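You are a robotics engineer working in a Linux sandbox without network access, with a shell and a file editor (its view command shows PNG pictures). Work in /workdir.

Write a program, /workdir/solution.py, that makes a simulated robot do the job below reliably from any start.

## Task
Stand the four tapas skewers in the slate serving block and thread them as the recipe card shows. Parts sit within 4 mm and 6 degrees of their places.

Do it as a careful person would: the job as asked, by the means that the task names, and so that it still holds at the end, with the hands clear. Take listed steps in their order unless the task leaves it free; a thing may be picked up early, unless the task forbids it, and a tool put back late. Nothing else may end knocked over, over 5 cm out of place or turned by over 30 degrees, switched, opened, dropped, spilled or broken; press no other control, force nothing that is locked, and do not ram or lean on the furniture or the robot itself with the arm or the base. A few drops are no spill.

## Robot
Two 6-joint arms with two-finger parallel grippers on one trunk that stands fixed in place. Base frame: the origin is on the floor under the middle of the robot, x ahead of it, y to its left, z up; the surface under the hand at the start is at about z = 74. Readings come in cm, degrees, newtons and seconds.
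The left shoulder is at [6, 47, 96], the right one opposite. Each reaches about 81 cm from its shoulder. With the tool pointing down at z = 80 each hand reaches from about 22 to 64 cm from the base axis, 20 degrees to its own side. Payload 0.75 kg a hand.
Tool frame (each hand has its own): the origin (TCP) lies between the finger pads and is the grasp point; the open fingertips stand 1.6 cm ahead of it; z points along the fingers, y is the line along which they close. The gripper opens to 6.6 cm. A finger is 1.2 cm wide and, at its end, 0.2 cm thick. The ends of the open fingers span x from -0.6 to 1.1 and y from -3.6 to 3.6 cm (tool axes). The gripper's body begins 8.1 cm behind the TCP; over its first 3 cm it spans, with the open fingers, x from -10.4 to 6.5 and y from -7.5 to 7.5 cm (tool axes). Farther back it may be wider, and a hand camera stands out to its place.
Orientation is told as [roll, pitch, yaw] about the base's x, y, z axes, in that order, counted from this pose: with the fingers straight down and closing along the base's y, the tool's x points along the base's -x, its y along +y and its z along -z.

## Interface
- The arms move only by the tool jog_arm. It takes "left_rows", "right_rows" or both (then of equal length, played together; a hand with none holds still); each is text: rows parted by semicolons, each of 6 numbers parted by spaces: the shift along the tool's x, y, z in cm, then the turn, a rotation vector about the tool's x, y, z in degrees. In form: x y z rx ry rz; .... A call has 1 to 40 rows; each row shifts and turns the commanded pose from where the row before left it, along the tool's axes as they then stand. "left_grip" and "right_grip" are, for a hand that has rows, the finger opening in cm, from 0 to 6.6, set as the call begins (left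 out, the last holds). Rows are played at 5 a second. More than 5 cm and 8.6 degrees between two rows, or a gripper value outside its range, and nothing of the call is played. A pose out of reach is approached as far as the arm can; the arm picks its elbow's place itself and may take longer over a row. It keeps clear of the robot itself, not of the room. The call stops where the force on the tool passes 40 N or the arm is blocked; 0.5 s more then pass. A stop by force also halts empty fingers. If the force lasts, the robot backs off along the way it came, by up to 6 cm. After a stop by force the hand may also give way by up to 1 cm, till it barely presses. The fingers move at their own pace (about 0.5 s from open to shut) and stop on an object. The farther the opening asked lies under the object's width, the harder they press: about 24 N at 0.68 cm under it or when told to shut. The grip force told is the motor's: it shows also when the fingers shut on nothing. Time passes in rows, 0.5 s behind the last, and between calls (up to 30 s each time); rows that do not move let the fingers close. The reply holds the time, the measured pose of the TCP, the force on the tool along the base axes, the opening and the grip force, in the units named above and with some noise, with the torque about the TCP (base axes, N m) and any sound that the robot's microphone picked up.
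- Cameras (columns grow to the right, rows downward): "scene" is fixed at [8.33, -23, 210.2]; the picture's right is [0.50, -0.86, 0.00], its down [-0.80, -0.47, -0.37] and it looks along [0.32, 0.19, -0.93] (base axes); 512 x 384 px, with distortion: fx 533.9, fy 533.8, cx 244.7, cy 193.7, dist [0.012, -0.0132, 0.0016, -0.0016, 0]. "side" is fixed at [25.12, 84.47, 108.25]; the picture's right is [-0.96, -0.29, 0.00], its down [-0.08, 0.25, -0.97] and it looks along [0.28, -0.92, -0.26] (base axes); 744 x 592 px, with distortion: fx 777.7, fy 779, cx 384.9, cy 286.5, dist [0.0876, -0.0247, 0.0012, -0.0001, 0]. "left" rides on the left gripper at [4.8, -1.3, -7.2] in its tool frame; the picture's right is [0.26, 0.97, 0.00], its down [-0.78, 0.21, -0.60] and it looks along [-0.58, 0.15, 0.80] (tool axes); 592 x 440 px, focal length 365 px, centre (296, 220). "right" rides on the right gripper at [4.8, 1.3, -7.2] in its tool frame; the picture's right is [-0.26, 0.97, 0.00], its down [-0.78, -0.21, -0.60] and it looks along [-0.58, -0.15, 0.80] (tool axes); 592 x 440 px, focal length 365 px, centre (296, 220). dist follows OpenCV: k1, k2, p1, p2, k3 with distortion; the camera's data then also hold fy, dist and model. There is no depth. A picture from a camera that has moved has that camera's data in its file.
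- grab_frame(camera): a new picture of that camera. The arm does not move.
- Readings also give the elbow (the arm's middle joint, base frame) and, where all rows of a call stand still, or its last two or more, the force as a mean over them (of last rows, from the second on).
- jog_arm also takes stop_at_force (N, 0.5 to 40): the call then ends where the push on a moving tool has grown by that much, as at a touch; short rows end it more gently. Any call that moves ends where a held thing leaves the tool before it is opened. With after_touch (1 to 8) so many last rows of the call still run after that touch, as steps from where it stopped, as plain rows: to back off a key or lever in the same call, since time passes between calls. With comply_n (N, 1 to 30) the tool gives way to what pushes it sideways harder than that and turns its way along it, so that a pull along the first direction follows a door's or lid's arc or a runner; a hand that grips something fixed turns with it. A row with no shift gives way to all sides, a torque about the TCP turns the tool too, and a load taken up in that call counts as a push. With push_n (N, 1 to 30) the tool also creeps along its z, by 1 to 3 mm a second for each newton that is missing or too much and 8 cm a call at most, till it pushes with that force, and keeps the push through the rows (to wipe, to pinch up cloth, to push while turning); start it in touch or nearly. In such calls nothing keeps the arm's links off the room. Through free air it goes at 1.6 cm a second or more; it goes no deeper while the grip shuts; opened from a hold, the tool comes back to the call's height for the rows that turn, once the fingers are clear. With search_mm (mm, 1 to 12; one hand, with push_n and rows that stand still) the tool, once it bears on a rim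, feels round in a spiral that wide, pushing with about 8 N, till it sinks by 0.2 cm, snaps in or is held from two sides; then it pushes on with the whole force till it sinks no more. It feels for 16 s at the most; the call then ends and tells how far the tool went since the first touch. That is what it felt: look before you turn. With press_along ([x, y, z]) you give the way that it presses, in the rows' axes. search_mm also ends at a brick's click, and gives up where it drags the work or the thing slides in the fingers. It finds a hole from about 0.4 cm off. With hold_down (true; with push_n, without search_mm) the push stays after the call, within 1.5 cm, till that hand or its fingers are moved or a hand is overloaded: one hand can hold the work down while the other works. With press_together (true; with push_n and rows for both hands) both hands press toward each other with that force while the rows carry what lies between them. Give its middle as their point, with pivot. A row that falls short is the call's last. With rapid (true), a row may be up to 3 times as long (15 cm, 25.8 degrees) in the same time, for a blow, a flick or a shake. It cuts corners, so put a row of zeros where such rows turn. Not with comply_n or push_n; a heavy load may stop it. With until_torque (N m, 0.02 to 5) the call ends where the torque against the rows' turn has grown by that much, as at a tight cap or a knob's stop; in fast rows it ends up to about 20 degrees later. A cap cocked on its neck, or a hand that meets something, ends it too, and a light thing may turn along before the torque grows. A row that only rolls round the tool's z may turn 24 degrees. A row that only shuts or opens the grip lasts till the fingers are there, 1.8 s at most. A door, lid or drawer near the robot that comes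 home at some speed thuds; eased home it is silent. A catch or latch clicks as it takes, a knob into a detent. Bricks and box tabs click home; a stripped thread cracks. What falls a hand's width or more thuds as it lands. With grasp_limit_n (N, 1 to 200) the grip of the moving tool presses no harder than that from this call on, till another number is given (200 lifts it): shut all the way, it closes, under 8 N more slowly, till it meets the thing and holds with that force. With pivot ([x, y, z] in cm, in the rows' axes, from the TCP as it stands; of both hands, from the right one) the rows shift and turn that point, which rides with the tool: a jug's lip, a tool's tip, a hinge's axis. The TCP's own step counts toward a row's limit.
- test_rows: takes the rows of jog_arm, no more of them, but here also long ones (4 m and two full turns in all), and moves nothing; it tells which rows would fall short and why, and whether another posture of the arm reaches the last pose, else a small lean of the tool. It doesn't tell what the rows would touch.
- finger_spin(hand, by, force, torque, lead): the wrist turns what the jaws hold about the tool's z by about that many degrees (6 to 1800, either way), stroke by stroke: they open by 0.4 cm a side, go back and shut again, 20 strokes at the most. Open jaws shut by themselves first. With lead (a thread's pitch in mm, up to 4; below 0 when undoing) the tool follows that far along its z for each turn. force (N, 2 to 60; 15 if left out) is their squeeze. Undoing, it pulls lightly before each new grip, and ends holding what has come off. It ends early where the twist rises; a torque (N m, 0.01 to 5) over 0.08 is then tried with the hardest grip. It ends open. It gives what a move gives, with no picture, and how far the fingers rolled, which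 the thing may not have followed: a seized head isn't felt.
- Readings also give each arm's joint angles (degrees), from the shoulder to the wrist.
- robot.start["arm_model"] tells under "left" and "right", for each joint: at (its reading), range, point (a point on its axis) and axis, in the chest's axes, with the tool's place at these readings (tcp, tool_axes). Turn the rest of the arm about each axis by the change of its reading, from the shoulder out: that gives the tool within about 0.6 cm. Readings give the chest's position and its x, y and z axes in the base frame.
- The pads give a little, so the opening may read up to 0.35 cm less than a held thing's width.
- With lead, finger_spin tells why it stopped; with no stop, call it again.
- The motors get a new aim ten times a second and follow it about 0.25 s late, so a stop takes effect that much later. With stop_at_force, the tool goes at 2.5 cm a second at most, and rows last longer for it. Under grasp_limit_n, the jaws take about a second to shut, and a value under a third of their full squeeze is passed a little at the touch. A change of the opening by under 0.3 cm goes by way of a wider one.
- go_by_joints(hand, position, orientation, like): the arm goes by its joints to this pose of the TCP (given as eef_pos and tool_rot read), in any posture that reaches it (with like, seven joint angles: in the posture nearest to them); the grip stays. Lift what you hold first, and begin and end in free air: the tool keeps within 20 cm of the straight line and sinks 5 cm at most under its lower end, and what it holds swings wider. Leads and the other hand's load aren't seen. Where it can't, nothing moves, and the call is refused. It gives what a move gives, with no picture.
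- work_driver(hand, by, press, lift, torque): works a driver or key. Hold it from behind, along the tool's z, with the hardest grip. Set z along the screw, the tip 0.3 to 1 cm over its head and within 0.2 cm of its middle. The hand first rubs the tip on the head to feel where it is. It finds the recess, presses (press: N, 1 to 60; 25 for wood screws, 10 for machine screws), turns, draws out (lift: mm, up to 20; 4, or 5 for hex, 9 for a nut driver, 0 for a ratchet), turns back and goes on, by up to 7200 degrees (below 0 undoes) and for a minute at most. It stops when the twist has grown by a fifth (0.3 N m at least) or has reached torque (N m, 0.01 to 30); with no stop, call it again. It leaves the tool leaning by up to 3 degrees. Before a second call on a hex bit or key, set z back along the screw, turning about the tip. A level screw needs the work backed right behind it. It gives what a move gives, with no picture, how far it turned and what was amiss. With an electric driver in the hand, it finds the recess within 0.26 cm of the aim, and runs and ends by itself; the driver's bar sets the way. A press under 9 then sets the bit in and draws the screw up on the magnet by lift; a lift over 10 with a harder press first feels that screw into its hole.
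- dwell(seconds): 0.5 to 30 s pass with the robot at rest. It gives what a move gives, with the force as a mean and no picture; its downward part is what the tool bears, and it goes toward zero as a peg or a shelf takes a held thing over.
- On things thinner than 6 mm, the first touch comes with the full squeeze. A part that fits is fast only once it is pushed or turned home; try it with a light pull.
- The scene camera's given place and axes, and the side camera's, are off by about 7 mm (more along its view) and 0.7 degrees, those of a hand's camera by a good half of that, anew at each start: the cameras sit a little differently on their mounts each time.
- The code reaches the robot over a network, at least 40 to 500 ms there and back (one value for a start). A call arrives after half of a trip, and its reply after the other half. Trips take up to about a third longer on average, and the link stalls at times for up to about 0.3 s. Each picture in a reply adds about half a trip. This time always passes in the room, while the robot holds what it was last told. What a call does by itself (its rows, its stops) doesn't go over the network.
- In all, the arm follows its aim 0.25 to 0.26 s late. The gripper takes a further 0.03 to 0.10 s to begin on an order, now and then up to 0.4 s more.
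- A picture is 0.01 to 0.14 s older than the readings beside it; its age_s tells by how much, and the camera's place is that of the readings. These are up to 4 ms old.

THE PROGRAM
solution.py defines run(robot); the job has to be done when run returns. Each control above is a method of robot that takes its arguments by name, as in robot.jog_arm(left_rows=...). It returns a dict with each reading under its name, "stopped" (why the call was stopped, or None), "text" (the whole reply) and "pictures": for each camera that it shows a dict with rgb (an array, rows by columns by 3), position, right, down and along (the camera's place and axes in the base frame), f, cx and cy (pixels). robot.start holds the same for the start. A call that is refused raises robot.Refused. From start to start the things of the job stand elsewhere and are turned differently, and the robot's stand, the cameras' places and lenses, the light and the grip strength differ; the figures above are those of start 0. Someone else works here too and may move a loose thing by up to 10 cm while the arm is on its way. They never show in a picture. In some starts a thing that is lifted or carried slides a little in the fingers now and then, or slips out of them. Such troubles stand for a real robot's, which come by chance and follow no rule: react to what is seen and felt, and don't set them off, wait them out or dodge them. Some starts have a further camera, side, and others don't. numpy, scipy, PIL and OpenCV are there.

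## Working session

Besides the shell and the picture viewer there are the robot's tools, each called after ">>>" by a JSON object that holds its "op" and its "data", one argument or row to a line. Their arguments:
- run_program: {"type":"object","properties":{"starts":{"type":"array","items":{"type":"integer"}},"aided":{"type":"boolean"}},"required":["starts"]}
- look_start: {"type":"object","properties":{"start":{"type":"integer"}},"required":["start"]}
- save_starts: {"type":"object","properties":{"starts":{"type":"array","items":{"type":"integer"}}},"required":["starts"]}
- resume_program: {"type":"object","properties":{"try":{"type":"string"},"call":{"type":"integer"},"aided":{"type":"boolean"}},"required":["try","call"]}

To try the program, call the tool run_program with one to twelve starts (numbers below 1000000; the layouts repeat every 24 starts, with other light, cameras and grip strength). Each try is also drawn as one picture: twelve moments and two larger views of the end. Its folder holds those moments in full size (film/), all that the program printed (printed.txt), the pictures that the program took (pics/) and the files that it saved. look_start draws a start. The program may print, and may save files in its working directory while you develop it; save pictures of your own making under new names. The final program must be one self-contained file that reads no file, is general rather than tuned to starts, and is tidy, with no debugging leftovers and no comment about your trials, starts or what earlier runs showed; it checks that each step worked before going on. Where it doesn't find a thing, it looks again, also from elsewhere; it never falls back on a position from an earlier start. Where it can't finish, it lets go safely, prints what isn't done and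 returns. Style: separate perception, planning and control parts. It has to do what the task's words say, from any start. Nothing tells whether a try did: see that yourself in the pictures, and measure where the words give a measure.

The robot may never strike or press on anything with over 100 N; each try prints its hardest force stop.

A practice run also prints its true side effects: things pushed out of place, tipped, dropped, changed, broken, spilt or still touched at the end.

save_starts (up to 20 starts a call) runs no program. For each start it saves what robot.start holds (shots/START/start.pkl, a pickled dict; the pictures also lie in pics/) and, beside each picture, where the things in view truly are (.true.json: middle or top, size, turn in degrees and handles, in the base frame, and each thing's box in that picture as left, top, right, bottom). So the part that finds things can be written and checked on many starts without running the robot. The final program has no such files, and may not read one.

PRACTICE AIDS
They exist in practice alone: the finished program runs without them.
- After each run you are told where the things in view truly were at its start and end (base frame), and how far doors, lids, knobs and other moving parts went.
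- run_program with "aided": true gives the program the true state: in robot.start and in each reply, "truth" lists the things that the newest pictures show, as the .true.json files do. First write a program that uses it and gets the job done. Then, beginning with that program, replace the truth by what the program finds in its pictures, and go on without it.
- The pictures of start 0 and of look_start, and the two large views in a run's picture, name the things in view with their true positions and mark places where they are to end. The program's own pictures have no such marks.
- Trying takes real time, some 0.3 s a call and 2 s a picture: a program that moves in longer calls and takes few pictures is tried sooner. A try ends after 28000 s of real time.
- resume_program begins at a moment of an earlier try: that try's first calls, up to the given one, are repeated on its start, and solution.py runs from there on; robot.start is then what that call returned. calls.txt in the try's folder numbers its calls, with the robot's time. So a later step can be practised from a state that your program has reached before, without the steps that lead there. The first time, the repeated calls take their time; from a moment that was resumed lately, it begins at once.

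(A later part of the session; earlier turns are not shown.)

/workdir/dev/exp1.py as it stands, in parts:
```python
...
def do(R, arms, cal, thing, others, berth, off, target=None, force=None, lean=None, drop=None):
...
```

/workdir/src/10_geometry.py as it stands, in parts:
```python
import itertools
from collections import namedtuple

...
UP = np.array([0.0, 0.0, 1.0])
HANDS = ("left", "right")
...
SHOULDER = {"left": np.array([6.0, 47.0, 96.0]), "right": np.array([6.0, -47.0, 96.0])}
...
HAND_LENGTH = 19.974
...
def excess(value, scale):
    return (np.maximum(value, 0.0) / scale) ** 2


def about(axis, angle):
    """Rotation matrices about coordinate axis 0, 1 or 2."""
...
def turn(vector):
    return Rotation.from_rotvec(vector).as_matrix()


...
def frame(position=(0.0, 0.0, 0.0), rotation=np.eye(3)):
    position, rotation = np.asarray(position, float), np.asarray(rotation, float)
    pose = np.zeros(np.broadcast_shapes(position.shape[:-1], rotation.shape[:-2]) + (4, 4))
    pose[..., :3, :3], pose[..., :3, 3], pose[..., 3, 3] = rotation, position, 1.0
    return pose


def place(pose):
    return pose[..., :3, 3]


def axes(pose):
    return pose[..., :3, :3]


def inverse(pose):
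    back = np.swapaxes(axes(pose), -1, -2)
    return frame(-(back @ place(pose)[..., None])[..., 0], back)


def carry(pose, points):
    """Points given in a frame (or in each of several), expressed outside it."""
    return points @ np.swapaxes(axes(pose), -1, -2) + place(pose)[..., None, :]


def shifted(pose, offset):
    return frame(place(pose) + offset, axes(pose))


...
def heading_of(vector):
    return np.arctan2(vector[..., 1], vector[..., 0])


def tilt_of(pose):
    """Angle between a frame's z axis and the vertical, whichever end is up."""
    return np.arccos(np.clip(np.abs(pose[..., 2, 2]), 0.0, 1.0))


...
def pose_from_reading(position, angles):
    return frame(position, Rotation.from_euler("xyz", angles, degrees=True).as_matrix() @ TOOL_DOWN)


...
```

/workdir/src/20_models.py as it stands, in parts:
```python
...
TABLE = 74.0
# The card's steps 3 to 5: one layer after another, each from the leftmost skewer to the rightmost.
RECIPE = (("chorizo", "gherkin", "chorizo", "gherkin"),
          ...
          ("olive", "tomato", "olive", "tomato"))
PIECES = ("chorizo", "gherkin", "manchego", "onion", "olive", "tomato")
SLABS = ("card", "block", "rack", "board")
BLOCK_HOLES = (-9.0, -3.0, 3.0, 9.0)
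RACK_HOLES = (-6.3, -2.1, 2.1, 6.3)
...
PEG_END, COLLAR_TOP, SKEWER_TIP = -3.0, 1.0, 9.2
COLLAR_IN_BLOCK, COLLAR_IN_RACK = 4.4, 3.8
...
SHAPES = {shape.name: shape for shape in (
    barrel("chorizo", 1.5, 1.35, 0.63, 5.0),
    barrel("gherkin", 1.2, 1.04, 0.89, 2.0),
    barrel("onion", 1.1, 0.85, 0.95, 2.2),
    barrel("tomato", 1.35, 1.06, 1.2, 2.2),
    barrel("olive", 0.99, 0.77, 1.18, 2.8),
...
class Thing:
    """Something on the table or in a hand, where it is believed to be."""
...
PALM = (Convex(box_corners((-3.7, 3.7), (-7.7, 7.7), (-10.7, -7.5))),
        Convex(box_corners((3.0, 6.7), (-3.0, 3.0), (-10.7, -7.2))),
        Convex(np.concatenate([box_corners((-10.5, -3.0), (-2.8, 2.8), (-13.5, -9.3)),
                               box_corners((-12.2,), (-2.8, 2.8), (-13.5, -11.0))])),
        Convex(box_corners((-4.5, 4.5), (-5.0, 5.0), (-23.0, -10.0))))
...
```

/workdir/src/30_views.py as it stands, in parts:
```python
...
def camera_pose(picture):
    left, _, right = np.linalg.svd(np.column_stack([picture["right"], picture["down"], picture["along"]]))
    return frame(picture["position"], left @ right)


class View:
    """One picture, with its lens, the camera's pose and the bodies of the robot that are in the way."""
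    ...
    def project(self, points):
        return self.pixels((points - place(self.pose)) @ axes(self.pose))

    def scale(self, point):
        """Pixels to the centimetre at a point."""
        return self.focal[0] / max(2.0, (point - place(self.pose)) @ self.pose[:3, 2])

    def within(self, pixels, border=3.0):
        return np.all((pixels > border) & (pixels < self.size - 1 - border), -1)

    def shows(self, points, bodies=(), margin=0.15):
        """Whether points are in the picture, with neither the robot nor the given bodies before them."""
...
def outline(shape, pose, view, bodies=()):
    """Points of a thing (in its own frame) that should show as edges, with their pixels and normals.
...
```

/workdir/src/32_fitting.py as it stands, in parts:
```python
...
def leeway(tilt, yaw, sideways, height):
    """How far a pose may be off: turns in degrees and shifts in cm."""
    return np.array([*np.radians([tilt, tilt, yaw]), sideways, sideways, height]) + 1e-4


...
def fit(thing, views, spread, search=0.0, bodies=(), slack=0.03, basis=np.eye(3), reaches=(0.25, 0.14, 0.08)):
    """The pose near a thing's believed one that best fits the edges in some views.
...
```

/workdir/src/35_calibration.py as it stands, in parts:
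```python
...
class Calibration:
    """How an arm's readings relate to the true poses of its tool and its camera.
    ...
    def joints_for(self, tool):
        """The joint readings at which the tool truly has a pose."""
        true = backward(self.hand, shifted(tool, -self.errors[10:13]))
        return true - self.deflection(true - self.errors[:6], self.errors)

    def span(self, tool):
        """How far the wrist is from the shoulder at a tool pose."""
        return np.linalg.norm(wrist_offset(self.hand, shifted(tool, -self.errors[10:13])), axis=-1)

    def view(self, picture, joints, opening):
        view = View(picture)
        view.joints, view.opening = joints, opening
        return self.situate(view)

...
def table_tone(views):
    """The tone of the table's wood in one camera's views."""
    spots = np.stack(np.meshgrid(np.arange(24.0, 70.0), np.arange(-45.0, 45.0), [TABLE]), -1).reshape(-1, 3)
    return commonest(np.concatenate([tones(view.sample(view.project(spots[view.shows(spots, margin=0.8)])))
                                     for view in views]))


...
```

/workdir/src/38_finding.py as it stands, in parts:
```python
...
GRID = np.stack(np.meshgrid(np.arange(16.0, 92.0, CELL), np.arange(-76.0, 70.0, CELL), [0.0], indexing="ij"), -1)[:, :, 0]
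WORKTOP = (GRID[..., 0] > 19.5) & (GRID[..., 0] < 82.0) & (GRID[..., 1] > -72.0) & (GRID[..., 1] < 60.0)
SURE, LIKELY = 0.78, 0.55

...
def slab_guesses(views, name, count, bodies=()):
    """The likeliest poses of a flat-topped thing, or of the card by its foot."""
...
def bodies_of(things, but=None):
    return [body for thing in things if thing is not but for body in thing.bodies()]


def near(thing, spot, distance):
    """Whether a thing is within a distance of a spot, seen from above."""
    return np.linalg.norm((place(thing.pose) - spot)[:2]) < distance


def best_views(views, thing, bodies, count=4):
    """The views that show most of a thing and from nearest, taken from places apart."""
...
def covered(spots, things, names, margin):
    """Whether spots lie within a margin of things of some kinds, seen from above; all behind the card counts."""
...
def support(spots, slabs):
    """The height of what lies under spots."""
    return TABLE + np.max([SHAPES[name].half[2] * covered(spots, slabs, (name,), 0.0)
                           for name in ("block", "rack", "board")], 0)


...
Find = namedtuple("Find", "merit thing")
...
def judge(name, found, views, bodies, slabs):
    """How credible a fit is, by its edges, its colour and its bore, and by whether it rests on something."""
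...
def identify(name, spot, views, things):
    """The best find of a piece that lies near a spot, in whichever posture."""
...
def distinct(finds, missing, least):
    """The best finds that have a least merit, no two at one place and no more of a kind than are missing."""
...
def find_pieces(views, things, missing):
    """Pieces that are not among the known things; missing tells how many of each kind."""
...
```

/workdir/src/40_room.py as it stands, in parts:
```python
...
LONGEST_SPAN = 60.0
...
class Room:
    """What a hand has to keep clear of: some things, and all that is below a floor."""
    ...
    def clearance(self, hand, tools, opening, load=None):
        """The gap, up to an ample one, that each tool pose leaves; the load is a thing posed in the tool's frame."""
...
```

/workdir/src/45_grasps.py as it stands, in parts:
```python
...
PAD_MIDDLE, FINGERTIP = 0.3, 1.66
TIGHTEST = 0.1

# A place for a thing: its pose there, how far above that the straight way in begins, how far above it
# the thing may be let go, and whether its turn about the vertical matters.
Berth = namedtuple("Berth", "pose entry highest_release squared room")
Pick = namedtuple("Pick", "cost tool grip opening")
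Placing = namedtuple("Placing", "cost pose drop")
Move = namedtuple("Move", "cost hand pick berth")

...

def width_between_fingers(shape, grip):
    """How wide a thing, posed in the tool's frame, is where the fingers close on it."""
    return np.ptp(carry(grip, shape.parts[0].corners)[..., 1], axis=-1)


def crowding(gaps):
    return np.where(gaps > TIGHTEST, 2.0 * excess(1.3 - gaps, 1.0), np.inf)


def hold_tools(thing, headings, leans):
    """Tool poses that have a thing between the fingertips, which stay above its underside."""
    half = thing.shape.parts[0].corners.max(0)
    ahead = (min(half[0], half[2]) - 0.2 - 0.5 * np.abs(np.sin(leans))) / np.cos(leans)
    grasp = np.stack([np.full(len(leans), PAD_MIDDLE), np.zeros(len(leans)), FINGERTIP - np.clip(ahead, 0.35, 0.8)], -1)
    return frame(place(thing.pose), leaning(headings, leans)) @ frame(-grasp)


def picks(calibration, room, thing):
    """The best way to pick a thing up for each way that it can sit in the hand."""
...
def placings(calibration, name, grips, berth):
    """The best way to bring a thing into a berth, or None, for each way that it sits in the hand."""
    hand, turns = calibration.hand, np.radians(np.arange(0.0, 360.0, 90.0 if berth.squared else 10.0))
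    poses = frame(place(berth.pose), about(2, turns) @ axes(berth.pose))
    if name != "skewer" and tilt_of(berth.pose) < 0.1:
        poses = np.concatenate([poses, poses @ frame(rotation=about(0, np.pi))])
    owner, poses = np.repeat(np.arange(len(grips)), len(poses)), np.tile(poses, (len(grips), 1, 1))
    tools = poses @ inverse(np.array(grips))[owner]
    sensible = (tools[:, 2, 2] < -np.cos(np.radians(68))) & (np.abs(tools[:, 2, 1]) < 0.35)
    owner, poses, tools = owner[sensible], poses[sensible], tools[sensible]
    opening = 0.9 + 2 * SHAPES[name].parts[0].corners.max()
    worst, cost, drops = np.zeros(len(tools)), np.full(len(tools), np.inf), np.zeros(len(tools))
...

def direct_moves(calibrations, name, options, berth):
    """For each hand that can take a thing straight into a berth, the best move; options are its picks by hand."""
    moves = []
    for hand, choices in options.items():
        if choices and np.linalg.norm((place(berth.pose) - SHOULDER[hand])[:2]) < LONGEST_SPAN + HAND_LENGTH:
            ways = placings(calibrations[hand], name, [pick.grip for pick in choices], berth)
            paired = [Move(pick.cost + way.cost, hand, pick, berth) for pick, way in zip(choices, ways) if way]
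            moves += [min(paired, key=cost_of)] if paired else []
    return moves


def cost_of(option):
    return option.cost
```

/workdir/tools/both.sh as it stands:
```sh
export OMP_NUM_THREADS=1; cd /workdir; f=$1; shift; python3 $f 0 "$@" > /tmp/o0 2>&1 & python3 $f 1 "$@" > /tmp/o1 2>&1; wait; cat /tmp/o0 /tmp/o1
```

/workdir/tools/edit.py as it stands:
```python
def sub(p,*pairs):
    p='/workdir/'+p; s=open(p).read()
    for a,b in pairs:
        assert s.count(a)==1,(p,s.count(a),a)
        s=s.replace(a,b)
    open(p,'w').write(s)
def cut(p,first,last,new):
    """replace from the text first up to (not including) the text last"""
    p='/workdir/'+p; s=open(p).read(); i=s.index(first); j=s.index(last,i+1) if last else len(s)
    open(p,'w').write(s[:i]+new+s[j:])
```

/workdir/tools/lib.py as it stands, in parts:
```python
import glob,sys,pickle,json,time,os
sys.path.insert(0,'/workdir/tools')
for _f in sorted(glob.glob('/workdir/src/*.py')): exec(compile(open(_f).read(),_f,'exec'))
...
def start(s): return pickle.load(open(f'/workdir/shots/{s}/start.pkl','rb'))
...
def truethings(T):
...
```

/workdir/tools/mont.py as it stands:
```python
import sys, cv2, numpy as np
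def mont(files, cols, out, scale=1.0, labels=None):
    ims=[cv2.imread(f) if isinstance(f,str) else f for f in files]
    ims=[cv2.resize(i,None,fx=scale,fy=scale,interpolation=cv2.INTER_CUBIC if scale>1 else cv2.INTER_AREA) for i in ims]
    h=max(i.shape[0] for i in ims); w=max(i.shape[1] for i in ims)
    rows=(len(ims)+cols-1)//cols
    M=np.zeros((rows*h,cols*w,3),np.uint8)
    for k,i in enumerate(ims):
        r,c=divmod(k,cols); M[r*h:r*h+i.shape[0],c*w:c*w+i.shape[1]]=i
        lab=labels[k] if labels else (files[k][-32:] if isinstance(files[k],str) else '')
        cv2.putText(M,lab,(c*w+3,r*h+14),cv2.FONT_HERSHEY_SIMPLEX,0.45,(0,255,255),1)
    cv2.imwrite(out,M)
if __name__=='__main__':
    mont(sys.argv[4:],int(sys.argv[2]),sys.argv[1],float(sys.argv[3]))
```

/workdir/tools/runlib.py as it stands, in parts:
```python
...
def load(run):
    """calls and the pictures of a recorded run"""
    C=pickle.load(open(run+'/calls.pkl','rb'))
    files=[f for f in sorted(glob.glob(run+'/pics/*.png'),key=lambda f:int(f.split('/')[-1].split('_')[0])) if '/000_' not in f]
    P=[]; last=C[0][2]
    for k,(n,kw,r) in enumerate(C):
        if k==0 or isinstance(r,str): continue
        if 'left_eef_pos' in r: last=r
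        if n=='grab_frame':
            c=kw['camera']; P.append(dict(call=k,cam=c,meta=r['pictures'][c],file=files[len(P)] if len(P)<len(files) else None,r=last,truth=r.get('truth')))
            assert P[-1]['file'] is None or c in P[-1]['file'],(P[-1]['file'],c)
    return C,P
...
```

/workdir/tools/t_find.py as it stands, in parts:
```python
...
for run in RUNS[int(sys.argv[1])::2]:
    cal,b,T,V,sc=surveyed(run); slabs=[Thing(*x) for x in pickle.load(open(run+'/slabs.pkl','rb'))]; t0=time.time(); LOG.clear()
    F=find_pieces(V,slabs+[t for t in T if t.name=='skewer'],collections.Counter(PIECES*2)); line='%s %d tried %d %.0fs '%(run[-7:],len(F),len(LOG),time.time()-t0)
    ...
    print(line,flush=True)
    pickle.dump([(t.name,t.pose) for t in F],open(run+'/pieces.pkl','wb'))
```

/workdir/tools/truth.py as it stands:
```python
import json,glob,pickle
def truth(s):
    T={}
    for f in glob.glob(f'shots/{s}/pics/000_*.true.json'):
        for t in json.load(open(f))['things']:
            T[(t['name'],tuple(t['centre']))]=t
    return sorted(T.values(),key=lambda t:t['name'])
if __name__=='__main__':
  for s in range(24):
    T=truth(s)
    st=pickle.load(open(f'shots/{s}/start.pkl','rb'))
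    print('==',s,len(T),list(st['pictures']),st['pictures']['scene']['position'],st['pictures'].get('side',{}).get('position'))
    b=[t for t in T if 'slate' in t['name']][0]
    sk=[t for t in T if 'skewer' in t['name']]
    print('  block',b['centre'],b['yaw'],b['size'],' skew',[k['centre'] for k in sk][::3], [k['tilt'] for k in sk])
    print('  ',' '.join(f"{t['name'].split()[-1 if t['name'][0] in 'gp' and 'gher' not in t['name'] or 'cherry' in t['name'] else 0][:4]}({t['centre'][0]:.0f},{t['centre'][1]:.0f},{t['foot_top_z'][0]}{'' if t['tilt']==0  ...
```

View /workdir/view/a.png

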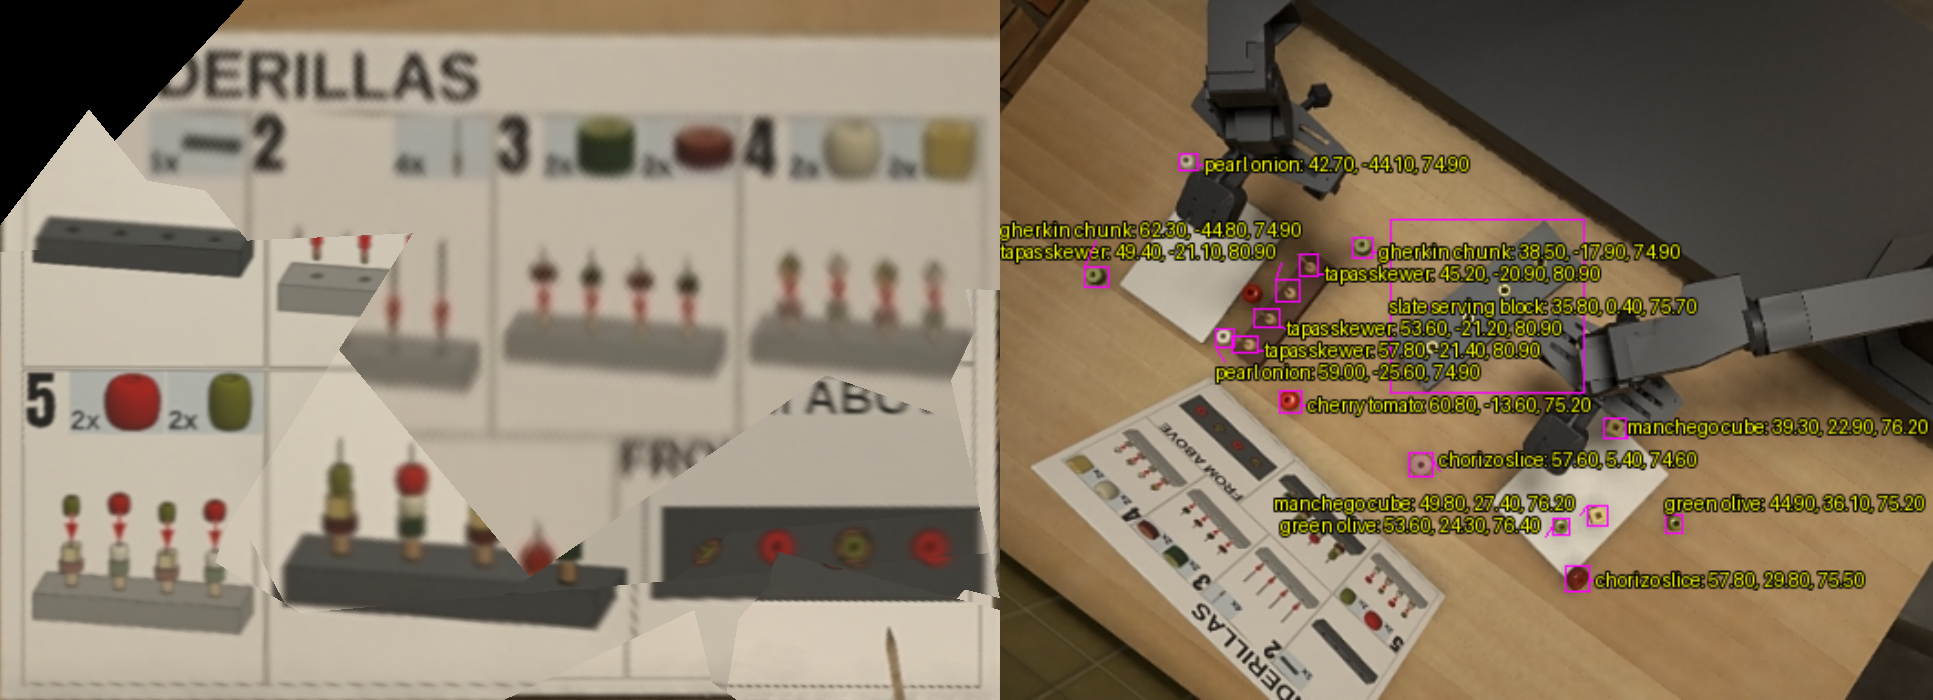

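```bash
cd /workdir && cat tools/t_plan.py && cat > /tmp/e.py <<'EOF'
import sys; sys.path.insert(0,'/workdir/tools')
from edit import *
sub('src/10_geometry.py',('import itertools\nfrom collections import namedtuple','import copy\nimport itertools\nfrom collections import Counter, namedtuple'))
cut('src/20_models.py',"# The card's steps",'PIECES =','''# The card's steps 2 to 5: one layer after another, each from the leftmost hole to the rightmost.
RECIPE = (("skewer", "skewer", "skewer", "skewer"),
          ("chorizo", "gherkin", "chorizo", "gherkin"),
          ("manchego", "onion", "manchego", "onion"),
          ("olive", "tomato", "olive", "tomato"))
''')
sub('src/45_grasps.py',
('''# A place for a thing: its pose there, how far above that the straight way in begins, how far above it
# the thing may be let go, and whether its turn about the vertical matters.
Berth = namedtuple("Berth", "pose entry highest_release squared room")''',
'''ANY_TURN, QUARTER_TURNS, HALF_TURNS = (np.radians(np.arange(0.0, 360.0, step)) for step in (10.0, 90.0, 180.0))

# A place for a thing: its pose there, the turns about the vertical that will do, how far above the pose
# the straight way in begins and the thing may be let go, what is around, and the block's hole if it is one.
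Berth = namedtuple("Berth", "pose turns entry highest_release room hole")'''),
('TIGHTEST = 0.1\n\n','TIGHTEST = 0.1\n'),
('"cost hand pick berth"','"cost thing hand pick berth way"'),
('''    hand, turns = calibration.hand, np.radians(np.arange(0.0, 360.0, 90.0 if berth.squared else 10.0))
    poses = frame(place(berth.pose), about(2, turns) @ axes(berth.pose))''','''    hand, poses = calibration.hand, frame(place(berth.pose), about(2, berth.turns) @ axes(berth.pose))'''))
cut('src/45_grasps.py','def width_between_fingers','def crowding','')
cut('src/45_grasps.py','def direct_moves(',None,'''def cost_of(option):
    return option.cost


def cheapest(options):
    return min((option for option in options if option is not None), key=cost_of, default=None)


def pick_options(calibrations, things, thing):
    """By hand, the ways to pick up one of some things."""
    room = Room(things)
    return {hand: picks(calibrations[hand], room, thing) for hand in HANDS if within_reach(hand, thing.pose)}


def within_reach(hand, pose):
    return np.linalg.norm((place(pose) - SHOULDER[hand])[:2]) < LONGEST_SPAN + HAND_LENGTH


def direct_move(calibrations, thing, options, berth):
    """The best move of a thing straight into a berth, by one of its picks; None if there is none."""
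    moves = []
    for hand, choices in options.items():
        if choices and within_reach(hand, berth.pose):
            ways = placings(calibrations[hand], thing.name, [pick.grip for pick in choices], berth)
            moves += [Move(pick.cost + way.cost, thing, hand, pick, berth, way)
                      for pick, way in zip(choices, ways) if way]
    return cheapest(moves)
''')
EOF
python3 /tmp/e.py
cat > src/39_table.py <<'EOF'


# =============================================================================
# Perception: keeping track of everything on the table
# =============================================================================

class Table:
    """What is known of the slabs, of the loose things and of the stack in each of the block's holes."""

    def __init__(self, slabs):
        self.slabs, self.unsure = slabs, set(slabs)
        self.block, self.rack, self.card = (next(slab for slab in slabs if slab.name == name)
                                            for name in ("block", "rack", "card"))
        self.loose, self.held = [], None
        self.stacks = [[] for _ in BLOCK_HOLES]

    def things(self, but=()):
        return [thing for thing in self.slabs + self.loose + sum(self.stacks, []) if thing not in but]

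    def missing(self):
        """How many things of each kind are not accounted for."""
        known = self.things(but=self.unsure) + [self.held] * (self.held is not None)
        return (Counter(sum(RECIPE, ())) + Counter(slab.name for slab in self.slabs)
                - Counter(thing.name for thing in known))

    def open_holes(self):
        """The holes that still lack the lowest unfinished layer."""
        layer = min(len(stack) for stack in self.stacks)
        return [hole for hole, stack in enumerate(self.stacks) if len(stack) == layer < len(RECIPE)]

    def next_on(self, hole):
        """The thing that belongs in a hole next, posed as it will sit there."""
        names = [layer[hole] for layer in RECIPE[:len(self.stacks[hole]) + 1]]
        halves = [COLLAR_TOP] + [SHAPES[name].half[2] for name in names[1:]]
        height = COLLAR_IN_BLOCK + sum(halves[:-1]) + sum(halves[1:])
        return Thing(names[-1], self.block.pose @ frame((BLOCK_HOLES[hole], 0.0, height)))

    def foreseen(self, layers, but=None):
        """The table as it will be with so many layers done and one thing out of the way."""
        later = copy.copy(self)
        done = sum(RECIPE[:layers], ())
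        later.loose = [thing for thing in self.loose if thing.name not in done and thing is not but]
        later.stacks = [[thing for thing in stack if thing is not but] for stack in self.stacks]
        for hole, stack in enumerate(later.stacks):
            while len(stack) < layers:
                stack.append(later.next_on(hole))
        return later

    def take(self, thing):
        for group in [self.loose] + self.stacks:
            if thing in group:
                group.remove(thing)
        self.held = thing

    def put(self, pose, hole):
        self.held.pose = pose
        (self.loose if hole is None else self.stacks[hole]).append(self.held)
        self.held = None

    def update(self, views):
        """Checks the known things that the views show, and searches the views for the missing ones."""
        for slab in self.slabs:
            self.locate(slab, views)
        self.loose = [thing for thing in self.loose if self.confirm(thing, views, self.follow) is not False]
        if self.block not in self.unsure:
            self.check_stacks(views)
        self.loose += find_skewers(views, self.things(), self.missing())
        self.loose += find_pieces(views, self.things(), self.missing())

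    def locate(self, slab, views):
        """Fits a slab to the views where it was, or else wherever it has got to."""
        if share_in_sight(slab, views) < 0.5 and slab not in self.unsure:
            return
        others = [other for other in self.slabs if other is not slab and other not in self.unsure]
        best = fit_slab(slab, views, bodies_of(others))
        if best.edges < SLAB_EDGES:
            guesses = [Thing(slab.name, pose) for pose in slab_guesses(views, slab.name, 4, bodies_of(others))]
            fits = [fit_slab(guess, views, bodies_of(others)) for guess in guesses if share_in_sight(guess, views) > 0.6
                    and not any(near(other, place(guess.pose), 5.0) for other in others)]
            best = max([best] + fits, key=lambda found: found.edges)
        if best.edges < SLAB_EDGES:
            self.unsure.add(slab)
            return
        self.unsure.discard(slab)
        pose = best.pose
        if pose[:3, 0] @ slab.pose[:3, 0] < 0.0:
            pose = pose @ frame(rotation=about(2, np.pi))
        for thing in sum(self.stacks, []) if slab is self.block else ():
            thing.pose = pose @ inverse(slab.pose) @ thing.pose
        slab.pose = pose

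    def confirm(self, thing, views, check):
        """Whether a check finds a thing at its place; None if the views do not show that place well."""
        bodies = bodies_of([other for other in self.things(but=[thing])
                            if near(other, place(thing.pose), other.shape.extent + 12.0)])
        views = [view for view in best_views(views, thing, bodies) if view.scale(place(thing.pose)) > 7.0
                 and len(outline(thing.shape, thing.pose, view, bodies).points) > 15]
        if len(views) < 2:
            return None
        found = check(thing, views, bodies)
        if found.merit > LIKELY:
            thing.pose = found.thing.pose
        return bool(found.merit > LIKELY)

    def follow(self, thing, views, bodies):
        if thing.name in PIECES:
            return identify(thing.name, place(thing.pose), views, self.things(but=[thing]))
        return judge(thing.name, fit(thing, views, leeway(3.0, 5.0, 0.5, 0.2), 0.8, bodies), views, bodies, self.slabs)

    def check_stacks(self, views):
        """Takes from each stack what is no longer on top of it, or adds what has fallen into place."""
        for hole, stack in enumerate(self.stacks):
            while stack and self.confirm(stack[-1], views, fit_seated) is False:
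                stack.pop()
            while len(stack) < len(RECIPE):
                expected = self.next_on(hole)
                if not self.missing()[expected.name] or not self.confirm(expected, views, fit_seated):
                    break
                stack.append(expected)
EOF
cat >> src/38_finding.py <<'EOF'


def share_in_sight(thing, views):
    points = carry(thing.pose, thing.shape.skin)
    return np.any([view.shows(points) for view in views], 0).mean()


def fit_slab(slab, views, bodies):
    return fit(slab, best_views(views, slab, bodies, 6), leeway(0.0, 4.0, 1.5, 0.0), 2.0, bodies,
               reaches=(1.0, 0.5, 0.25, 0.1))


def fit_seated(thing, views, bodies):
    """The find of a thing that should sit in a hole or on a skewer, a cube at whichever turn."""
    turns = np.radians(np.arange(0.0, 90.0, 15.0 if thing.name == "manchego" else 90.0))
    spread = leeway(1.5, 8.0 * (thing.name == "manchego"), 0.2, 0.15)
    fits = [fit(Thing(thing.name, thing.pose @ frame(rotation=about(2, angle))), views, spread, 0.4, bodies)
            for angle in turns]
    best = max(fits, key=lambda found: found.edges)
    return Find(best.edges * min(1.0, best.colour / 0.2), Thing(thing.name, best.pose))


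def find_skewers(views, things, missing):
    """Skewers that are not among the known things."""
    rack, finds = next(thing for thing in things if thing.name == "rack"), []
    for along in RACK_HOLES if missing["skewer"] else ():
        skewer = Thing("skewer", rack.pose @ frame((along, 0.0, COLLAR_IN_RACK)))
        if not any(thing.name == "skewer" and near(thing, place(skewer.pose), 1.5) for thing in things):
            finds.append(fit_seated(skewer, best_views(views, skewer, bodies_of(things)), bodies_of(things)))
    return distinct(finds, missing, LIKELY)
EOF
sed -i 's/^SURE, LIKELY = 0.78, 0.55/SURE, LIKELY, SLAB_EDGES = 0.78, 0.55, 0.55/' src/38_finding.py
cat > src/47_plan.py <<'EOF'


# =============================================================================
# Planning: which move comes next
# =============================================================================

DETOUR = 25.0
PEG_ENTRY = 3.2


def hole_berth(table, hole, but=None):
    """The berth for what belongs in a hole next."""
    stack, wanted = table.stacks[hole], table.next_on(hole)
    room = Room(table.things(but=[but] + stack[1:]))
    if not stack:
        return Berth(wanted.pose, ANY_TURN, PEG_ENTRY, 0.0, room, hole)
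    to_tip = TABLE + COLLAR_IN_BLOCK + SKEWER_TIP - place(wanted.pose)[2]
    return Berth(wanted.pose, QUARTER_TURNS if wanted.name == "manchego" else ANY_TURN,
                 to_tip + wanted.shape.half[2] + 1.2, to_tip - 0.8, room, hole)


def free_spots(table, thing):
    """Spots on the table or on a board that have room around them, and how much."""
    spots = GRID[::4, ::4][(GRID[::4, ::4, 0] > 25.0) & (GRID[::4, ::4, 0] < 62.0) & (np.abs(GRID[::4, ::4, 1]) < 46.0)]
    spots = spots + np.multiply.outer(support(spots, table.slabs), UP)
    others = table.things(but=[thing])
    spots = spots[~covered(spots, others, ("block", "rack", "card"), 4.0)
                  & (covered(spots, others, ("board",), 2.5) == covered(spots, others, ("board",), -2.0))]
    skin = np.concatenate([carry(other.pose, other.shape.skin) for other in others
                           if other.name != "board" or thing.name == "skewer"])
    space = KDTree(skin[:, :2]).query(spots[:, :2])[0] - (SKEWER_TIP - 2.0) * (thing.name == "skewer")
    return spots[space > 3.5], space[space > 3.5]


def resting_berths(table, thing, spot, hand):
    """Berths at a spot: upright if the thing can stand, and lying in line with a hand's arm if it lies."""
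    room, half = Room(table.things(but=[thing])), thing.shape.parts[0].corners.max(0)
    berths = [] if thing.name == "skewer" else [Berth(frame(spot + half[2] * UP), ANY_TURN, 3.0, 0.0, room, None)]
    if thing.name == "skewer" or tilt_of(thing.pose) > np.radians(65):
        lying = about(2, heading_of(spot - SHOULDER[hand])) @ about(1, np.pi / 2)
        berths.append(Berth(frame(spot + half[0] * UP, lying), HALF_TURNS, 3.0, 0.0, room, None))
    return berths


def onward_cost(calibrations, table, thing, pose):
    """What it will cost to take a thing, put down so, to a hole when its turn has come."""
    layer = next(number for number, names in enumerate(RECIPE) if thing.name in names)
    later, staged = table.foreseen(layer, but=thing), Thing(thing.name, pose)
    options = pick_options(calibrations, later.things() + [staged], staged)
    moves = [direct_move(calibrations, staged, options, hole_berth(later, hole))
             for hole, stack in enumerate(later.stacks) if len(stack) == layer and RECIPE[layer][hole] == thing.name]
    return np.mean([move.cost if move else 2 * DETOUR for move in moves]) if moves else 0.0


def staging_move(calibrations, table, thing, options):
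    """The best move of a thing to a free spot from which it gets to its hole; None if there is none."""
    spots, space = free_spots(table, thing)
    stretch = {hand: np.linalg.norm((spots - SHOULDER[hand])[:, :2], axis=1) for hand in HANDS}
    moves = []
    for giver, taker in itertools.product([hand for hand in options if options[hand]], HANDS):
        awkward = (sum(excess(np.abs(stretch[hand] - 45.0) - 7.0, 7.0) for hand in {giver, taker})
                   + excess(9.0 - space, 3.0) + 2.0 * covered(spots, table.slabs, ("block",), 12.0))
        for _ in range(2 if len(spots) else 0):
            spot = spots[awkward.argmin()]
            awkward[np.linalg.norm(spots - spot, axis=1) < 9.0] += 100.0
            for berth in resting_berths(table, thing, spot, taker):
                move = direct_move(calibrations, thing, {giver: options[giver]}, berth)
                if move:
                    moves.append(move._replace(cost=move.cost + onward_cost(calibrations, table, thing, move.way.pose)))
    return cheapest(moves)


def rescuing_move(calibrations, table):
    """A move that puts aside a piece which the standing skewers would fence in."""
    for piece in table.loose:
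        if piece.name in PIECES and near(piece, place(table.block.pose), 30.0):
            later = cheapest(sum(pick_options(calibrations, table.foreseen(1).things(), piece).values(), []))
            if later is None or later.cost > 8.0:
                options = pick_options(calibrations, table.things(), piece)
                now = cheapest(sum(options.values(), []))
                if now and (later is None or now.cost < later.cost - 4.0):
                    return staging_move(calibrations, table, piece, options)
    return None


def relaying_move(calibrations, table, hole, options):
    """A move of a bare skewer on to a hole that the loose ones do not reach, from one that they do."""
    moves = []
    for source, (skewer, *_) in ((source, stack) for source, stack in enumerate(table.stacks) if len(stack) == 1):
        later = table.foreseen(0, but=skewer)
        later.stacks[hole].append(later.next_on(hole))
        if any(direct_move(calibrations, loose, options[loose], hole_berth(later, source, loose)) for loose in options):
            moves.append(direct_move(calibrations, skewer, pick_options(calibrations, table.things(), skewer),
                                     hole_berth(table, hole, skewer)))
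    return cheapest(moves)


def clearing_move(calibrations, table, thing):
    """A move that puts aside a piece which lies in the way of a thing."""
    for other in table.loose:
        if other.name in PIECES and other is not thing and near(other, place(thing.pose), 5.0):
            if any(pick_options(calibrations, table.things(but=[other]), thing).values()):
                return staging_move(calibrations, table, other, pick_options(calibrations, table.things(), other))
    return None


def pairing(moves, things, holes):
    """The direct moves of the cheapest way to share out things among holes."""
    def total(pairs):
        return sum(min(moves[pair].cost, DETOUR) if moves.get(pair) else DETOUR + 1.0 for pair in pairs)

    padded = things + [None] * (len(holes) - len(things))
    best = min((list(zip(order, holes)) for order in itertools.permutations(padded, len(holes))), key=total)
    return [moves[pair] for pair in best if moves.get(pair)]


def next_move(calibrations, table, holding=None):
    """The move to make next, or None; holding gives the pick that a hand has already made, by hand."""
    holes = table.open_holes()
    wanted = {hole: table.next_on(hole).name for hole in holes}
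    if holding:
        options = {table.held: holding}
    else:
        rescue = rescuing_move(calibrations, table) if "skewer" in wanted.values() else None
        if rescue:
            return rescue
        options = {thing: pick_options(calibrations, table.things(), thing)
                   for thing in table.loose if thing.name in wanted.values()}
    moves = {(thing, hole): direct_move(calibrations, thing, options[thing], hole_berth(table, hole, thing))
             for thing in options for hole in holes if wanted[hole] == thing.name}
    for hole in (hole for hole in holes if wanted[hole] == "skewer" and not holding):
        relay = None if any(moves[thing, hole] for thing in options) else relaying_move(calibrations, table, hole, options)
        if relay:
            return relay
    paired = pairing(moves, list(options), holes)
    easy = [move for move in paired if move.cost < DETOUR]
    if easy:
        return max(easy, key=lambda move: np.linalg.norm(place(move.berth.pose) - SHOULDER[move.hand]))
    detours = [staging_move(calibrations, table, thing, options[thing]) for thing in options]
    best = cheapest(paired + [move._replace(cost=move.cost + 5.0) for move in detours if move])
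    return best or cheapest(clearing_move(calibrations, table, thing) for thing in options if not holding)
EOF
```

```text
from lib import *
def layout(s):
    st=start(s); T=truethings(truth(s)); v=View(st['pictures']['scene']); v.wood=table_tone([v])
    b=[x for x in T if x.name=='block'][0]; sk=[x for x in T if x.name=='skewer']; d=place(sk[-1].pose)-place(sk[0].pose)
    c=np.mean([place(x.pose) for x in sk],0); c[2]=74
    F=[b,Thing('rack',frame(c,about(2,heading_of(d)))),Thing('card',find_slab([v],'card')[0][0])]+[Thing('board',p) for p,m in find_slab([v],'board',2) if m>.7]
    cal={h:Calibration(h,inverse(pose_from_reading(st[h+'_eef_pos'],st[h+'_tool_rot']))@camera_pose(st['pictures'][h])) for h in HANDS}
    return cal,F,sk,[x for x in T if x.name in PIECES]
if __name__=='__main__':
  for s in map(int,sys.argv[1:]):
    cal,F,sk,P=layout(s); b=F[0]; t0=time.time(); out=f'{s}: '
    room=Room(F+sk+P)
    for k in sk: out+=' sk'+'/'.join('%.0f'%min([p.cost for p in picks(cal[h],room,k)]+[99]) for h in HANDS)
    S=[Thing('skewer',b.pose@frame((x,0,COLLAR_IN_BLOCK))) for x in BLOCK_HOLES]; room=Room(F+S+P); t1=time.time()
    for p in P:
        c=min([q.cost for h in HANDS for q in picks(cal[h],room,p)]+[99])
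        if c>4: out+=' %s(%.0f,%.0f)=%.0f'%(p.name[:4],*place(p.pose)[:2],c)
    t2=time.time()
    for name,z in (('chorizo',6.15),('manchego',7.8)):
      out+=' | '+name[:4]
      for x in BLOCK_HOLES:
        th=Thing(name,frame((40,0,75))); le=np.radians(np.arange(-55,56,5.)); grips=list(inverse(hold_tools(th,0*le,le))@th.pose)
        be=Berth(b.pose@frame((x,0,z)),13.6-z+2,13.6-z-.8,name=='manchego',room)
        w=[(w.cost,h,w.drop,l) for h in HANDS for w,l in zip(placings(cal[h],name,grips,be),le) if w]
        out+=' %.0f%s%.0f,%.0f'%(min(w)[:3]+(np.degrees(min(w)[3]),)) if w else ' NONE'
    print(out,'  t %.1f %.1f %.1f'%(t1-t0,t2-t1,time.time()-t2),flush=True)
```

```bash
cd /workdir && cat > tools/t_plan.py <<'EOF'
from lib import *
def layout(s):
    st=start(s); T=truethings(truth(s)); run=f'/workdir/runs/010_start{s}'
    cal={h:Calibration(h,inverse(pose_from_reading(st[h+'_eef_pos'],st[h+'_tool_rot']))@camera_pose(st['pictures'][h])) for h in HANDS}
    b=[x for x in T if x.name=='block'][0]; sk=[x for x in T if x.name=='skewer']; sk.sort(key=lambda t:t.pose[0,3]+.1*t.pose[1,3]); d=place(sk[-1].pose)-place(sk[0].pose)
    if b.pose[1,0]>0: b.pose=b.pose@frame(rotation=about(2,np.pi))
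    c=np.mean([place(x.pose) for x in sk],0); c[2]=74; rack=Thing('rack',frame(c,about(2,heading_of(d))))
    if os.path.exists(run+'/slabs.pkl'):
        S=[Thing(*x) for x in pickle.load(open(run+'/slabs.pkl','rb'))]; F=[b,rack]+[x for x in S if x.name in('card','board')]; P=[Thing(*x) for x in pickle.load(open(run+'/pieces.pkl','rb'))]
        for x in F: x.pose[2,3]=TABLE
    else:
        v=View(st['pictures']['scene']); v.wood=table_tone([v])
        F=[b,rack,Thing('card',slab_guesses([v],'card',1)[0])]+[Thing('board',p) for p in slab_guesses([v],'board',2)]; P=[x for x in T if x.name in PIECES]
        for p in P: p.pose=p.pose@frame(rotation=about(1,np.radians(p.tilt)))
        F=[f for f in F if f.name!='board' or not any(covered(place(p.pose)[None],[f],('board',),.8)[0] and p.pose[2,3]<75.4 for p in P+[b,rack])]
    t=Table(F); t.unsure=set(); t.loose=sk+P
    if t.missing()['tomato']:
        x=Thing('tomato',frame()); sp,_=free_spots(t,x); x.pose=frame(sp[np.linalg.norm(sp-[40,-35,74],axis=1).argmin()]+1.2*UP); t.loose.append(x)
    return cal,t
def play(s):
    cal,t=layout(s); t0=time.time(); out=f'{s}:'
    for k in range(30):
        if not t.open_holes(): break
        m=next_move(cal,t)
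        if m is None: out+=' STUCK %s %s'%(t.open_holes(),[(x.name,place(x.pose)[:2].round()) for x in t.loose if x.name in [t.next_on(h).name for h in t.open_holes()]]); break
        src='*' if m.thing not in t.loose else ''
        out+=' %s%s%s%s'%(m.thing.name[:2],src,m.hand[0].upper(),'_' if m.berth.hole is None else m.berth.hole)+('(%.0f)'%m.cost if m.cost>7 else '')+('d%.0f'%m.way.drop if m.way.drop>1.5 else '')
        t.take(m.thing); t.put(m.way.pose,m.berth.hole)
    print(out,'t%.0f'%(time.time()-t0),flush=True)
if __name__=='__main__':
    L=[int(x) for x in sys.argv[2:]] or range(24)
    for s in L[int(sys.argv[1])::2]: play(s)
EOF
time bash tools/both.sh tools/t_plan.py
```

```text
0: skR1(11) skR2 skR3 skL0(9) ghR1(8) ghR3 chL2(12)d2 chL0 onR3 maL2(11)d3 onL1 maL0 toR1 toR3 olL2 olL0 t6
2: skR0 skL3 skL2 skL1 ghR1(12) chL2 chL0 ghR_(23) ghL3(13)d5 onR1(10) maL2(13) maL0(8) onR_(18) onL3(11)d3 toR1(10) olL2 olL0 toR_(15) toL3(7) t6
4: skR1(7) skR2 skR3 skL0 chL2(7) ghR3 ghL1 chL0 onR1 maL2 onR3 maL0 toR1 olL2 toR3 olL0 t7
6: skR3 skR2 skR1 skR0 ghR3 chL2 chL0 ghR1 onR3 maL2 maL0 onR1 toL3(8) olL2 olL0 toR1 t10
8: skR0 skR1 skR2 skR3 chL0 ghR1 chR2 ghR3 maL2(15)d5 maL0 onR1 onR3 olL2(10) olL0 toR1 toR3 t9
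10: skR0 skR1 skR2 skR3 chL0 ghR1 chR2(9) ghR3 maL0(23)d5 onR1 maL2 onR3 olL0 toR1 olL2 toR3 t7
12: skR1 sk*L0 skR1 skR2 skR3 ghR1(11)d2 chL0 chL2 ghR3 onR1 maL0 maL2 onR3 olL0 olL2 toL1 toR3 t7
14: skR0 skR1 skR2 skR3 chL0 ghR1 chR2 ghR3 maL0 onR1 maR2 onR3 olL0 toR1 toR3 olL_ olR2 t13
16: skR0 skR1 skR2 skR3 chR0 ghR1 ghR3 STUCK [2] [('chorizo', array([ 66., -10.]))] t5
18: skR3 skR2 skR1 skR0 chL2(12) chL0(10) ghR3 ghR1 maL0 onR3 maR2 onR1 olL0 toR3 olR2 toR1 t10
20: skR0 skR1 skR2 skR3 chL0 ghR1 chL2 ghR3 maL0 onR1 maL2 onR3 olL0 toR1 olR2 toR3 t7
22: skR2 skR1(7) skR0 skL3 ghR3 chL2 ghL1 chL0 onR1 onL3 maL2 maL0 toR3 toR1 olL2 olL0 t11
1: skR0(8) skR1 skR2 skR3 chL2(11) chR0(15)d4 ghR1(8) ghR3 onR1 onR3 maL_(16) maR2 maL_(23) maR0(15)d5 olL2(9) toR1 toR3 olL_(17) olR0(11) t10
3: skR0 skR1 skR2 skR3 ghR1 ghR3 chL2 chL0 onR3 maL2 onL1 maL0 toR1 toR3 olL2 olL0 t10
5: skR0(9) skR1 skR2 skR3 ghR1 chL2 ghR3 chL0 onR3 onL1 maL0 STUCK [2] [('manchego', array([62., -2.]))] t6
7: skR0 skR1 skR2 skR3 ghR1 chL0 chR2(9) ghR3 maL2 onR1 maL0 onR3 olL2 toR1 olL0 toR3 t7
9: skR2 skR3(10) skR1 skR0 ghR3 ghR1 chR0 chL2 onR3 onR1 maR0 maL2 toR3 toR1 olL2 olL0 t8
11: skR0 skR1 skR2 skR3 chL2(15)d6 chL0 ghR1 ghR3 maL0 onR1(7) maR2 onR3 olL0 toR1 toR3 STUCK [2] [('olive', array([61., -5.]))] t10
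13: onL_(8) skR0 skR1 skR2 skR3 chL2 ghL1 chL0 ghR3 onR1 maL2 maL0 onR3 toR1 olL2 olL0 toR3 t11
15: skL0(14) STUCK [1, 2, 3] [('skewer', array([ 58., -11.])), ('skewer', array([ 62., -10.])), ('skewer', array([ 66., -10.]))] t1
17: skR3 skR2 skR1 skR0 ghR3 ghR1 chL2 chL0 onR3 onR1 maL2 maL0 toR3 toR1 olL2 olL0 t10
19: skR1 skR2 skR3 skL0 chL2 ghL1 ghR3 chL0 maL2 onR3 maL0 STUCK [1] [('onion', array([60.,  3.]))] t7
21: skR3 skR2 skR1 skR0 ghR3 chL2 ghR1 chL0 onR3 maL2 onR1 maL0 toR3 olL2 toR1 olL0 t10
23: skR1 skR2 skR3 skL0(9) chL2 ghR3 ghL1 chL0 onR1 maL2 onR3 maL0 olL2 toR3 olL0 STUCK [1] [('tomato', array([63., -3.]))] t8
real	1m42.324s
user	3m20.727s
sys	0m0.792s
```

```bash
cd /workdir && cat > /tmp/v.py <<'EOF'
import sys; sys.path.insert(0,'/workdir/tools')
from t_plan import *
def c(th,p): return '/'.join('%.1f'%min([q.cost for q in picks(cal[h],Room(th),p)]+[99]) for h in HANDS)
for s,xy in ((5,(62,-2)),(11,(61,-5)),(16,(66,-10)),(19,(60,3)),(23,(63,-3))):
    cal,t=layout(s); p=min(t.loose,key=lambda x:np.linalg.norm(place(x.pose)[:2]-xy))
    print(s,p.name,place(p.pose),np.degrees(tilt_of(p.pose)).round(),'blk',carry(inverse(t.block.pose),place(p.pose)[None]),'card',carry(inverse(t.card.pose),place(p.pose)[None])[0,0].round(),'now',c(t.things(),p),'later',[c(t.foreseen(k,p).things()+[p],p) for k in (1,2,3,4)],'alone',c([t.block,p],p))
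cal,t=layout(15); print(place(t.card.pose),np.degrees(heading_of(t.card.pose[:3,0])))
for p in t.loose[:4]: print(place(p.pose),c(t.things(),p),'alone',c(t.slabs+[p],p),'nocard',c([t.rack,p],p))
print([place(t.next_on(h).pose) for h in range(4)])
EOF
OMP_NUM_THREADS=1 python3 /tmp/v.py
```

```text
5 manchego [61.9 -2.5 75. ] 0.0 blk [[5.9 9.3 1. ]] card -12.0 now 99.0/99.0 later ['99.0/99.0', '99.0/99.0', '99.0/99.0', '99.0/99.0'] alone 99.0/99.0
11 olive [61.3  -5.01 75.18] 1.0 blk [[-3.96 12.23  1.18]] card -11.0 now 99.0/2.5 later ['99.0/5.1', '99.0/99.0', '99.0/99.0', '99.0/99.0'] alone 99.0/2.5
16 chorizo [ 66.35 -10.21  74.6 ] 1.0 blk [[-8.09 15.6   0.6 ]] card -5.0 now 99.0/99.0 later ['99.0/99.0', '99.0/99.0', '99.0/99.0', '99.0/99.0'] alone 99.0/99.0
19 onion [59.95  2.52 74.98] 0.0 blk [[0.48 7.95 0.98]] card -13.0 now 99.0/99.0 later ['99.0/99.0', '99.0/99.0', '99.0/99.0', '99.0/99.0'] alone 99.0/99.0
23 tomato [62.74 -2.93 75.08] 2.0 blk [[ 9.55 11.4   1.08]] card -11.0 now 99.0/99.0 later ['99.0/99.0', '99.0/99.0', '99.0/99.0', '99.0/99.0'] alone 99.0/99.0
[75.36  0.11 74.  ] -0.022316497685754864
[ 53.7 -11.3  77.8] 10.7/1.6 alone 10.7/1.6 nocard 10.7/1.6
[ 57.8 -10.8  77.8] 99.0/2.9 alone 99.0/1.3 nocard 99.0/1.3
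[ 62.  -10.4  77.8] 99.0/4.3 alone 99.0/1.4 nocard 99.0/1.4
[66.2 -9.9 77.8] 99.0/99.0 alone 99.0/1.9 nocard 99.0/1.9
[array([52.63, 14.05, 78.4 ]), array([56.94,  9.88, 78.4 ]), array([61.26,  5.72, 78.4 ]), array([65.57,  1.55, 78.4 ])]
```

```bash
cd /workdir && cat > /tmp/v.py <<'EOF'
import sys; sys.path.insert(0,'/workdir/tools')
from t_plan import *
for s,xy in ((5,(62,-2)),(19,(60,3)),(23,(63,-3))):
    cal,t=layout(s); p=min(t.loose,key=lambda x:np.linalg.norm(place(x.pose)[:2]-xy)); room=Room([t.block,p])
    for h in HANDS:
        d=place(p.pose)-SHOULDER[h]
        if np.linalg.norm(d[:2])>74: continue
        le=np.radians(np.arange(26,48,3.)); T=hold_tools(p,np.full(len(le),heading_of(d)),le); J=np.degrees(cal[h].joints_for(T))
        print(s,h,'dist %.1f'%np.linalg.norm(d[:2]),'\n  span',cal[h].span(T),'\n  sh',J[:,1],'\n  up3',cal[h].span(shifted(T,3*UP)),'\n  gap',room.clearance(h,T,3.9))
st=start(0); print([j['range'] for j in st['arm_model']['left']['joints']] if 'joints' in st['arm_model']['left'] else st['arm_model']['left'])
v=View(st['pictures']['side']); im=[]
for s in (0,21,5):
  st=start(s)
  if 'side' not in st['pictures']: continue
  v=View(st['pictures']['side']); T=pose_from_reading(st['left_eef_pos'],st['left_tool_rot']); c=carry(T,np.array([[0,0,-7.]]))[0]; u=v.project(c[None])[0]; k=3.
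  if not v.within(u): continue
  M=np.array([[k,0,300-k*u[0]],[0,k,250-k*u[1]]]); a=cv2.warpAffine(np.uint8(255*(v.rgb[...,::-1]/255.)**.6),M,(600,500),flags=cv2.INTER_CUBIC)
  for P,col in ((PALM[1].corners,(0,0,255)),(np.array([[4.8,-1.3,-7.2],[0,0,0],[0,3.3,1.66],[0,-3.3,1.66]]),(0,255,0))):
    for q in v.project(carry(T,P)): cv2.circle(a,tuple((M@np.r_[q,1]).astype(int)),3,col,-1)
  im.append(a)
cv2.imwrite('view/a.png',np.hstack(im[:2]))
EOF
OMP_NUM_THREADS=1 python3 /tmp/v.py
```

```text
5 right dist 71.4 
  span [62.55 61.58 60.65 59.76 58.91 58.1  57.36 56.67] 
  sh [80.61 81.09 81.64 72.85 69.53 67.37 65.86 64.81] 
  up3 [62.53 61.53 60.57 59.65 58.76 57.93 57.14 56.4 ] 
  gap [ 0.7   0.49  0.27  0.18 -0.09 -0.58 -1.13 -1.67]
19 left dist 69.9 
  span [61.   60.03 59.09 58.2  57.34 56.54 55.79 55.1 ] 
  sh [80.63 73.44 69.07 66.33 64.36 62.92 61.87 61.15] 
  up3 [60.98 59.98 59.02 58.09 57.2  56.36 55.56 54.83] 
  gap [-0.19 -0.37 -0.4  -0.41 -0.42 -0.55 -1.1  -1.64]
19 right dist 73.2 
  span [64.3  63.33 62.39 61.49 60.64 59.83 59.08 58.38] 
  sh [80.53 81.   81.53 82.12 82.77 74.52 71.57 69.74] 
  up3 [64.28 63.29 62.32 61.39 60.5  59.66 58.86 58.12] 
  gap [-0.21 -0.39 -0.44 -0.55 -0.68 -0.68 -1.1  -1.64]
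23 right dist 71.8 
  span [63.01 62.05 61.13 60.25 59.41 58.61 57.87 57.18] 
  sh [80.64 81.13 81.67 76.28 71.72 69.14 67.39 66.17] 
  up3 [62.98 62.   61.05 60.14 59.26 58.43 57.65 56.91] 
  gap [ 0.59  0.57  0.57  0.42 -0.1  -0.51 -0.5  -0.71]
{'at': [60.15, 13.03, 0.01, 72.21, 0.07, 95.71, 59.91], 'range': [[-175.0, 175.0], [-104.0, 70.0], [0.0, 0.0], [2.0, 178.0], [-175.0, 175.0], [-105.0, 126.0], [-175.0, 175.0]], 'point': [[6.0, 47.0, -4.8], [6.0, 47.0, 0.0], [6.0, 47.0, 0.0], [12.26, 36.1, 27.88], [22.18, 18.81, 29.54], [27.14, 10.17, 30.37], [27.04, 10.32, 19.9]], 'axis': [[0.0, 0.0, -1.0], [0.8673, 0.4978, 0.0], [0.0, 0.0, 0.0], [0.8673, 0.4978, 0.0], [-0.4961, 0.8643, -0.0829], [0.8673, 0.4977, -0.0012], [0.0094, -0.0139, 0.9999]], 'slides': [False, False, False, False, False, False, False], 'tcp': [26.96, 10.45, 10.4], 'tool_axes': [[-1.0, 0.0034, 0.0087], [0.0035, 0.9999, 0.0139], [-0.0086, 0.0139, -0.9999]]}
```

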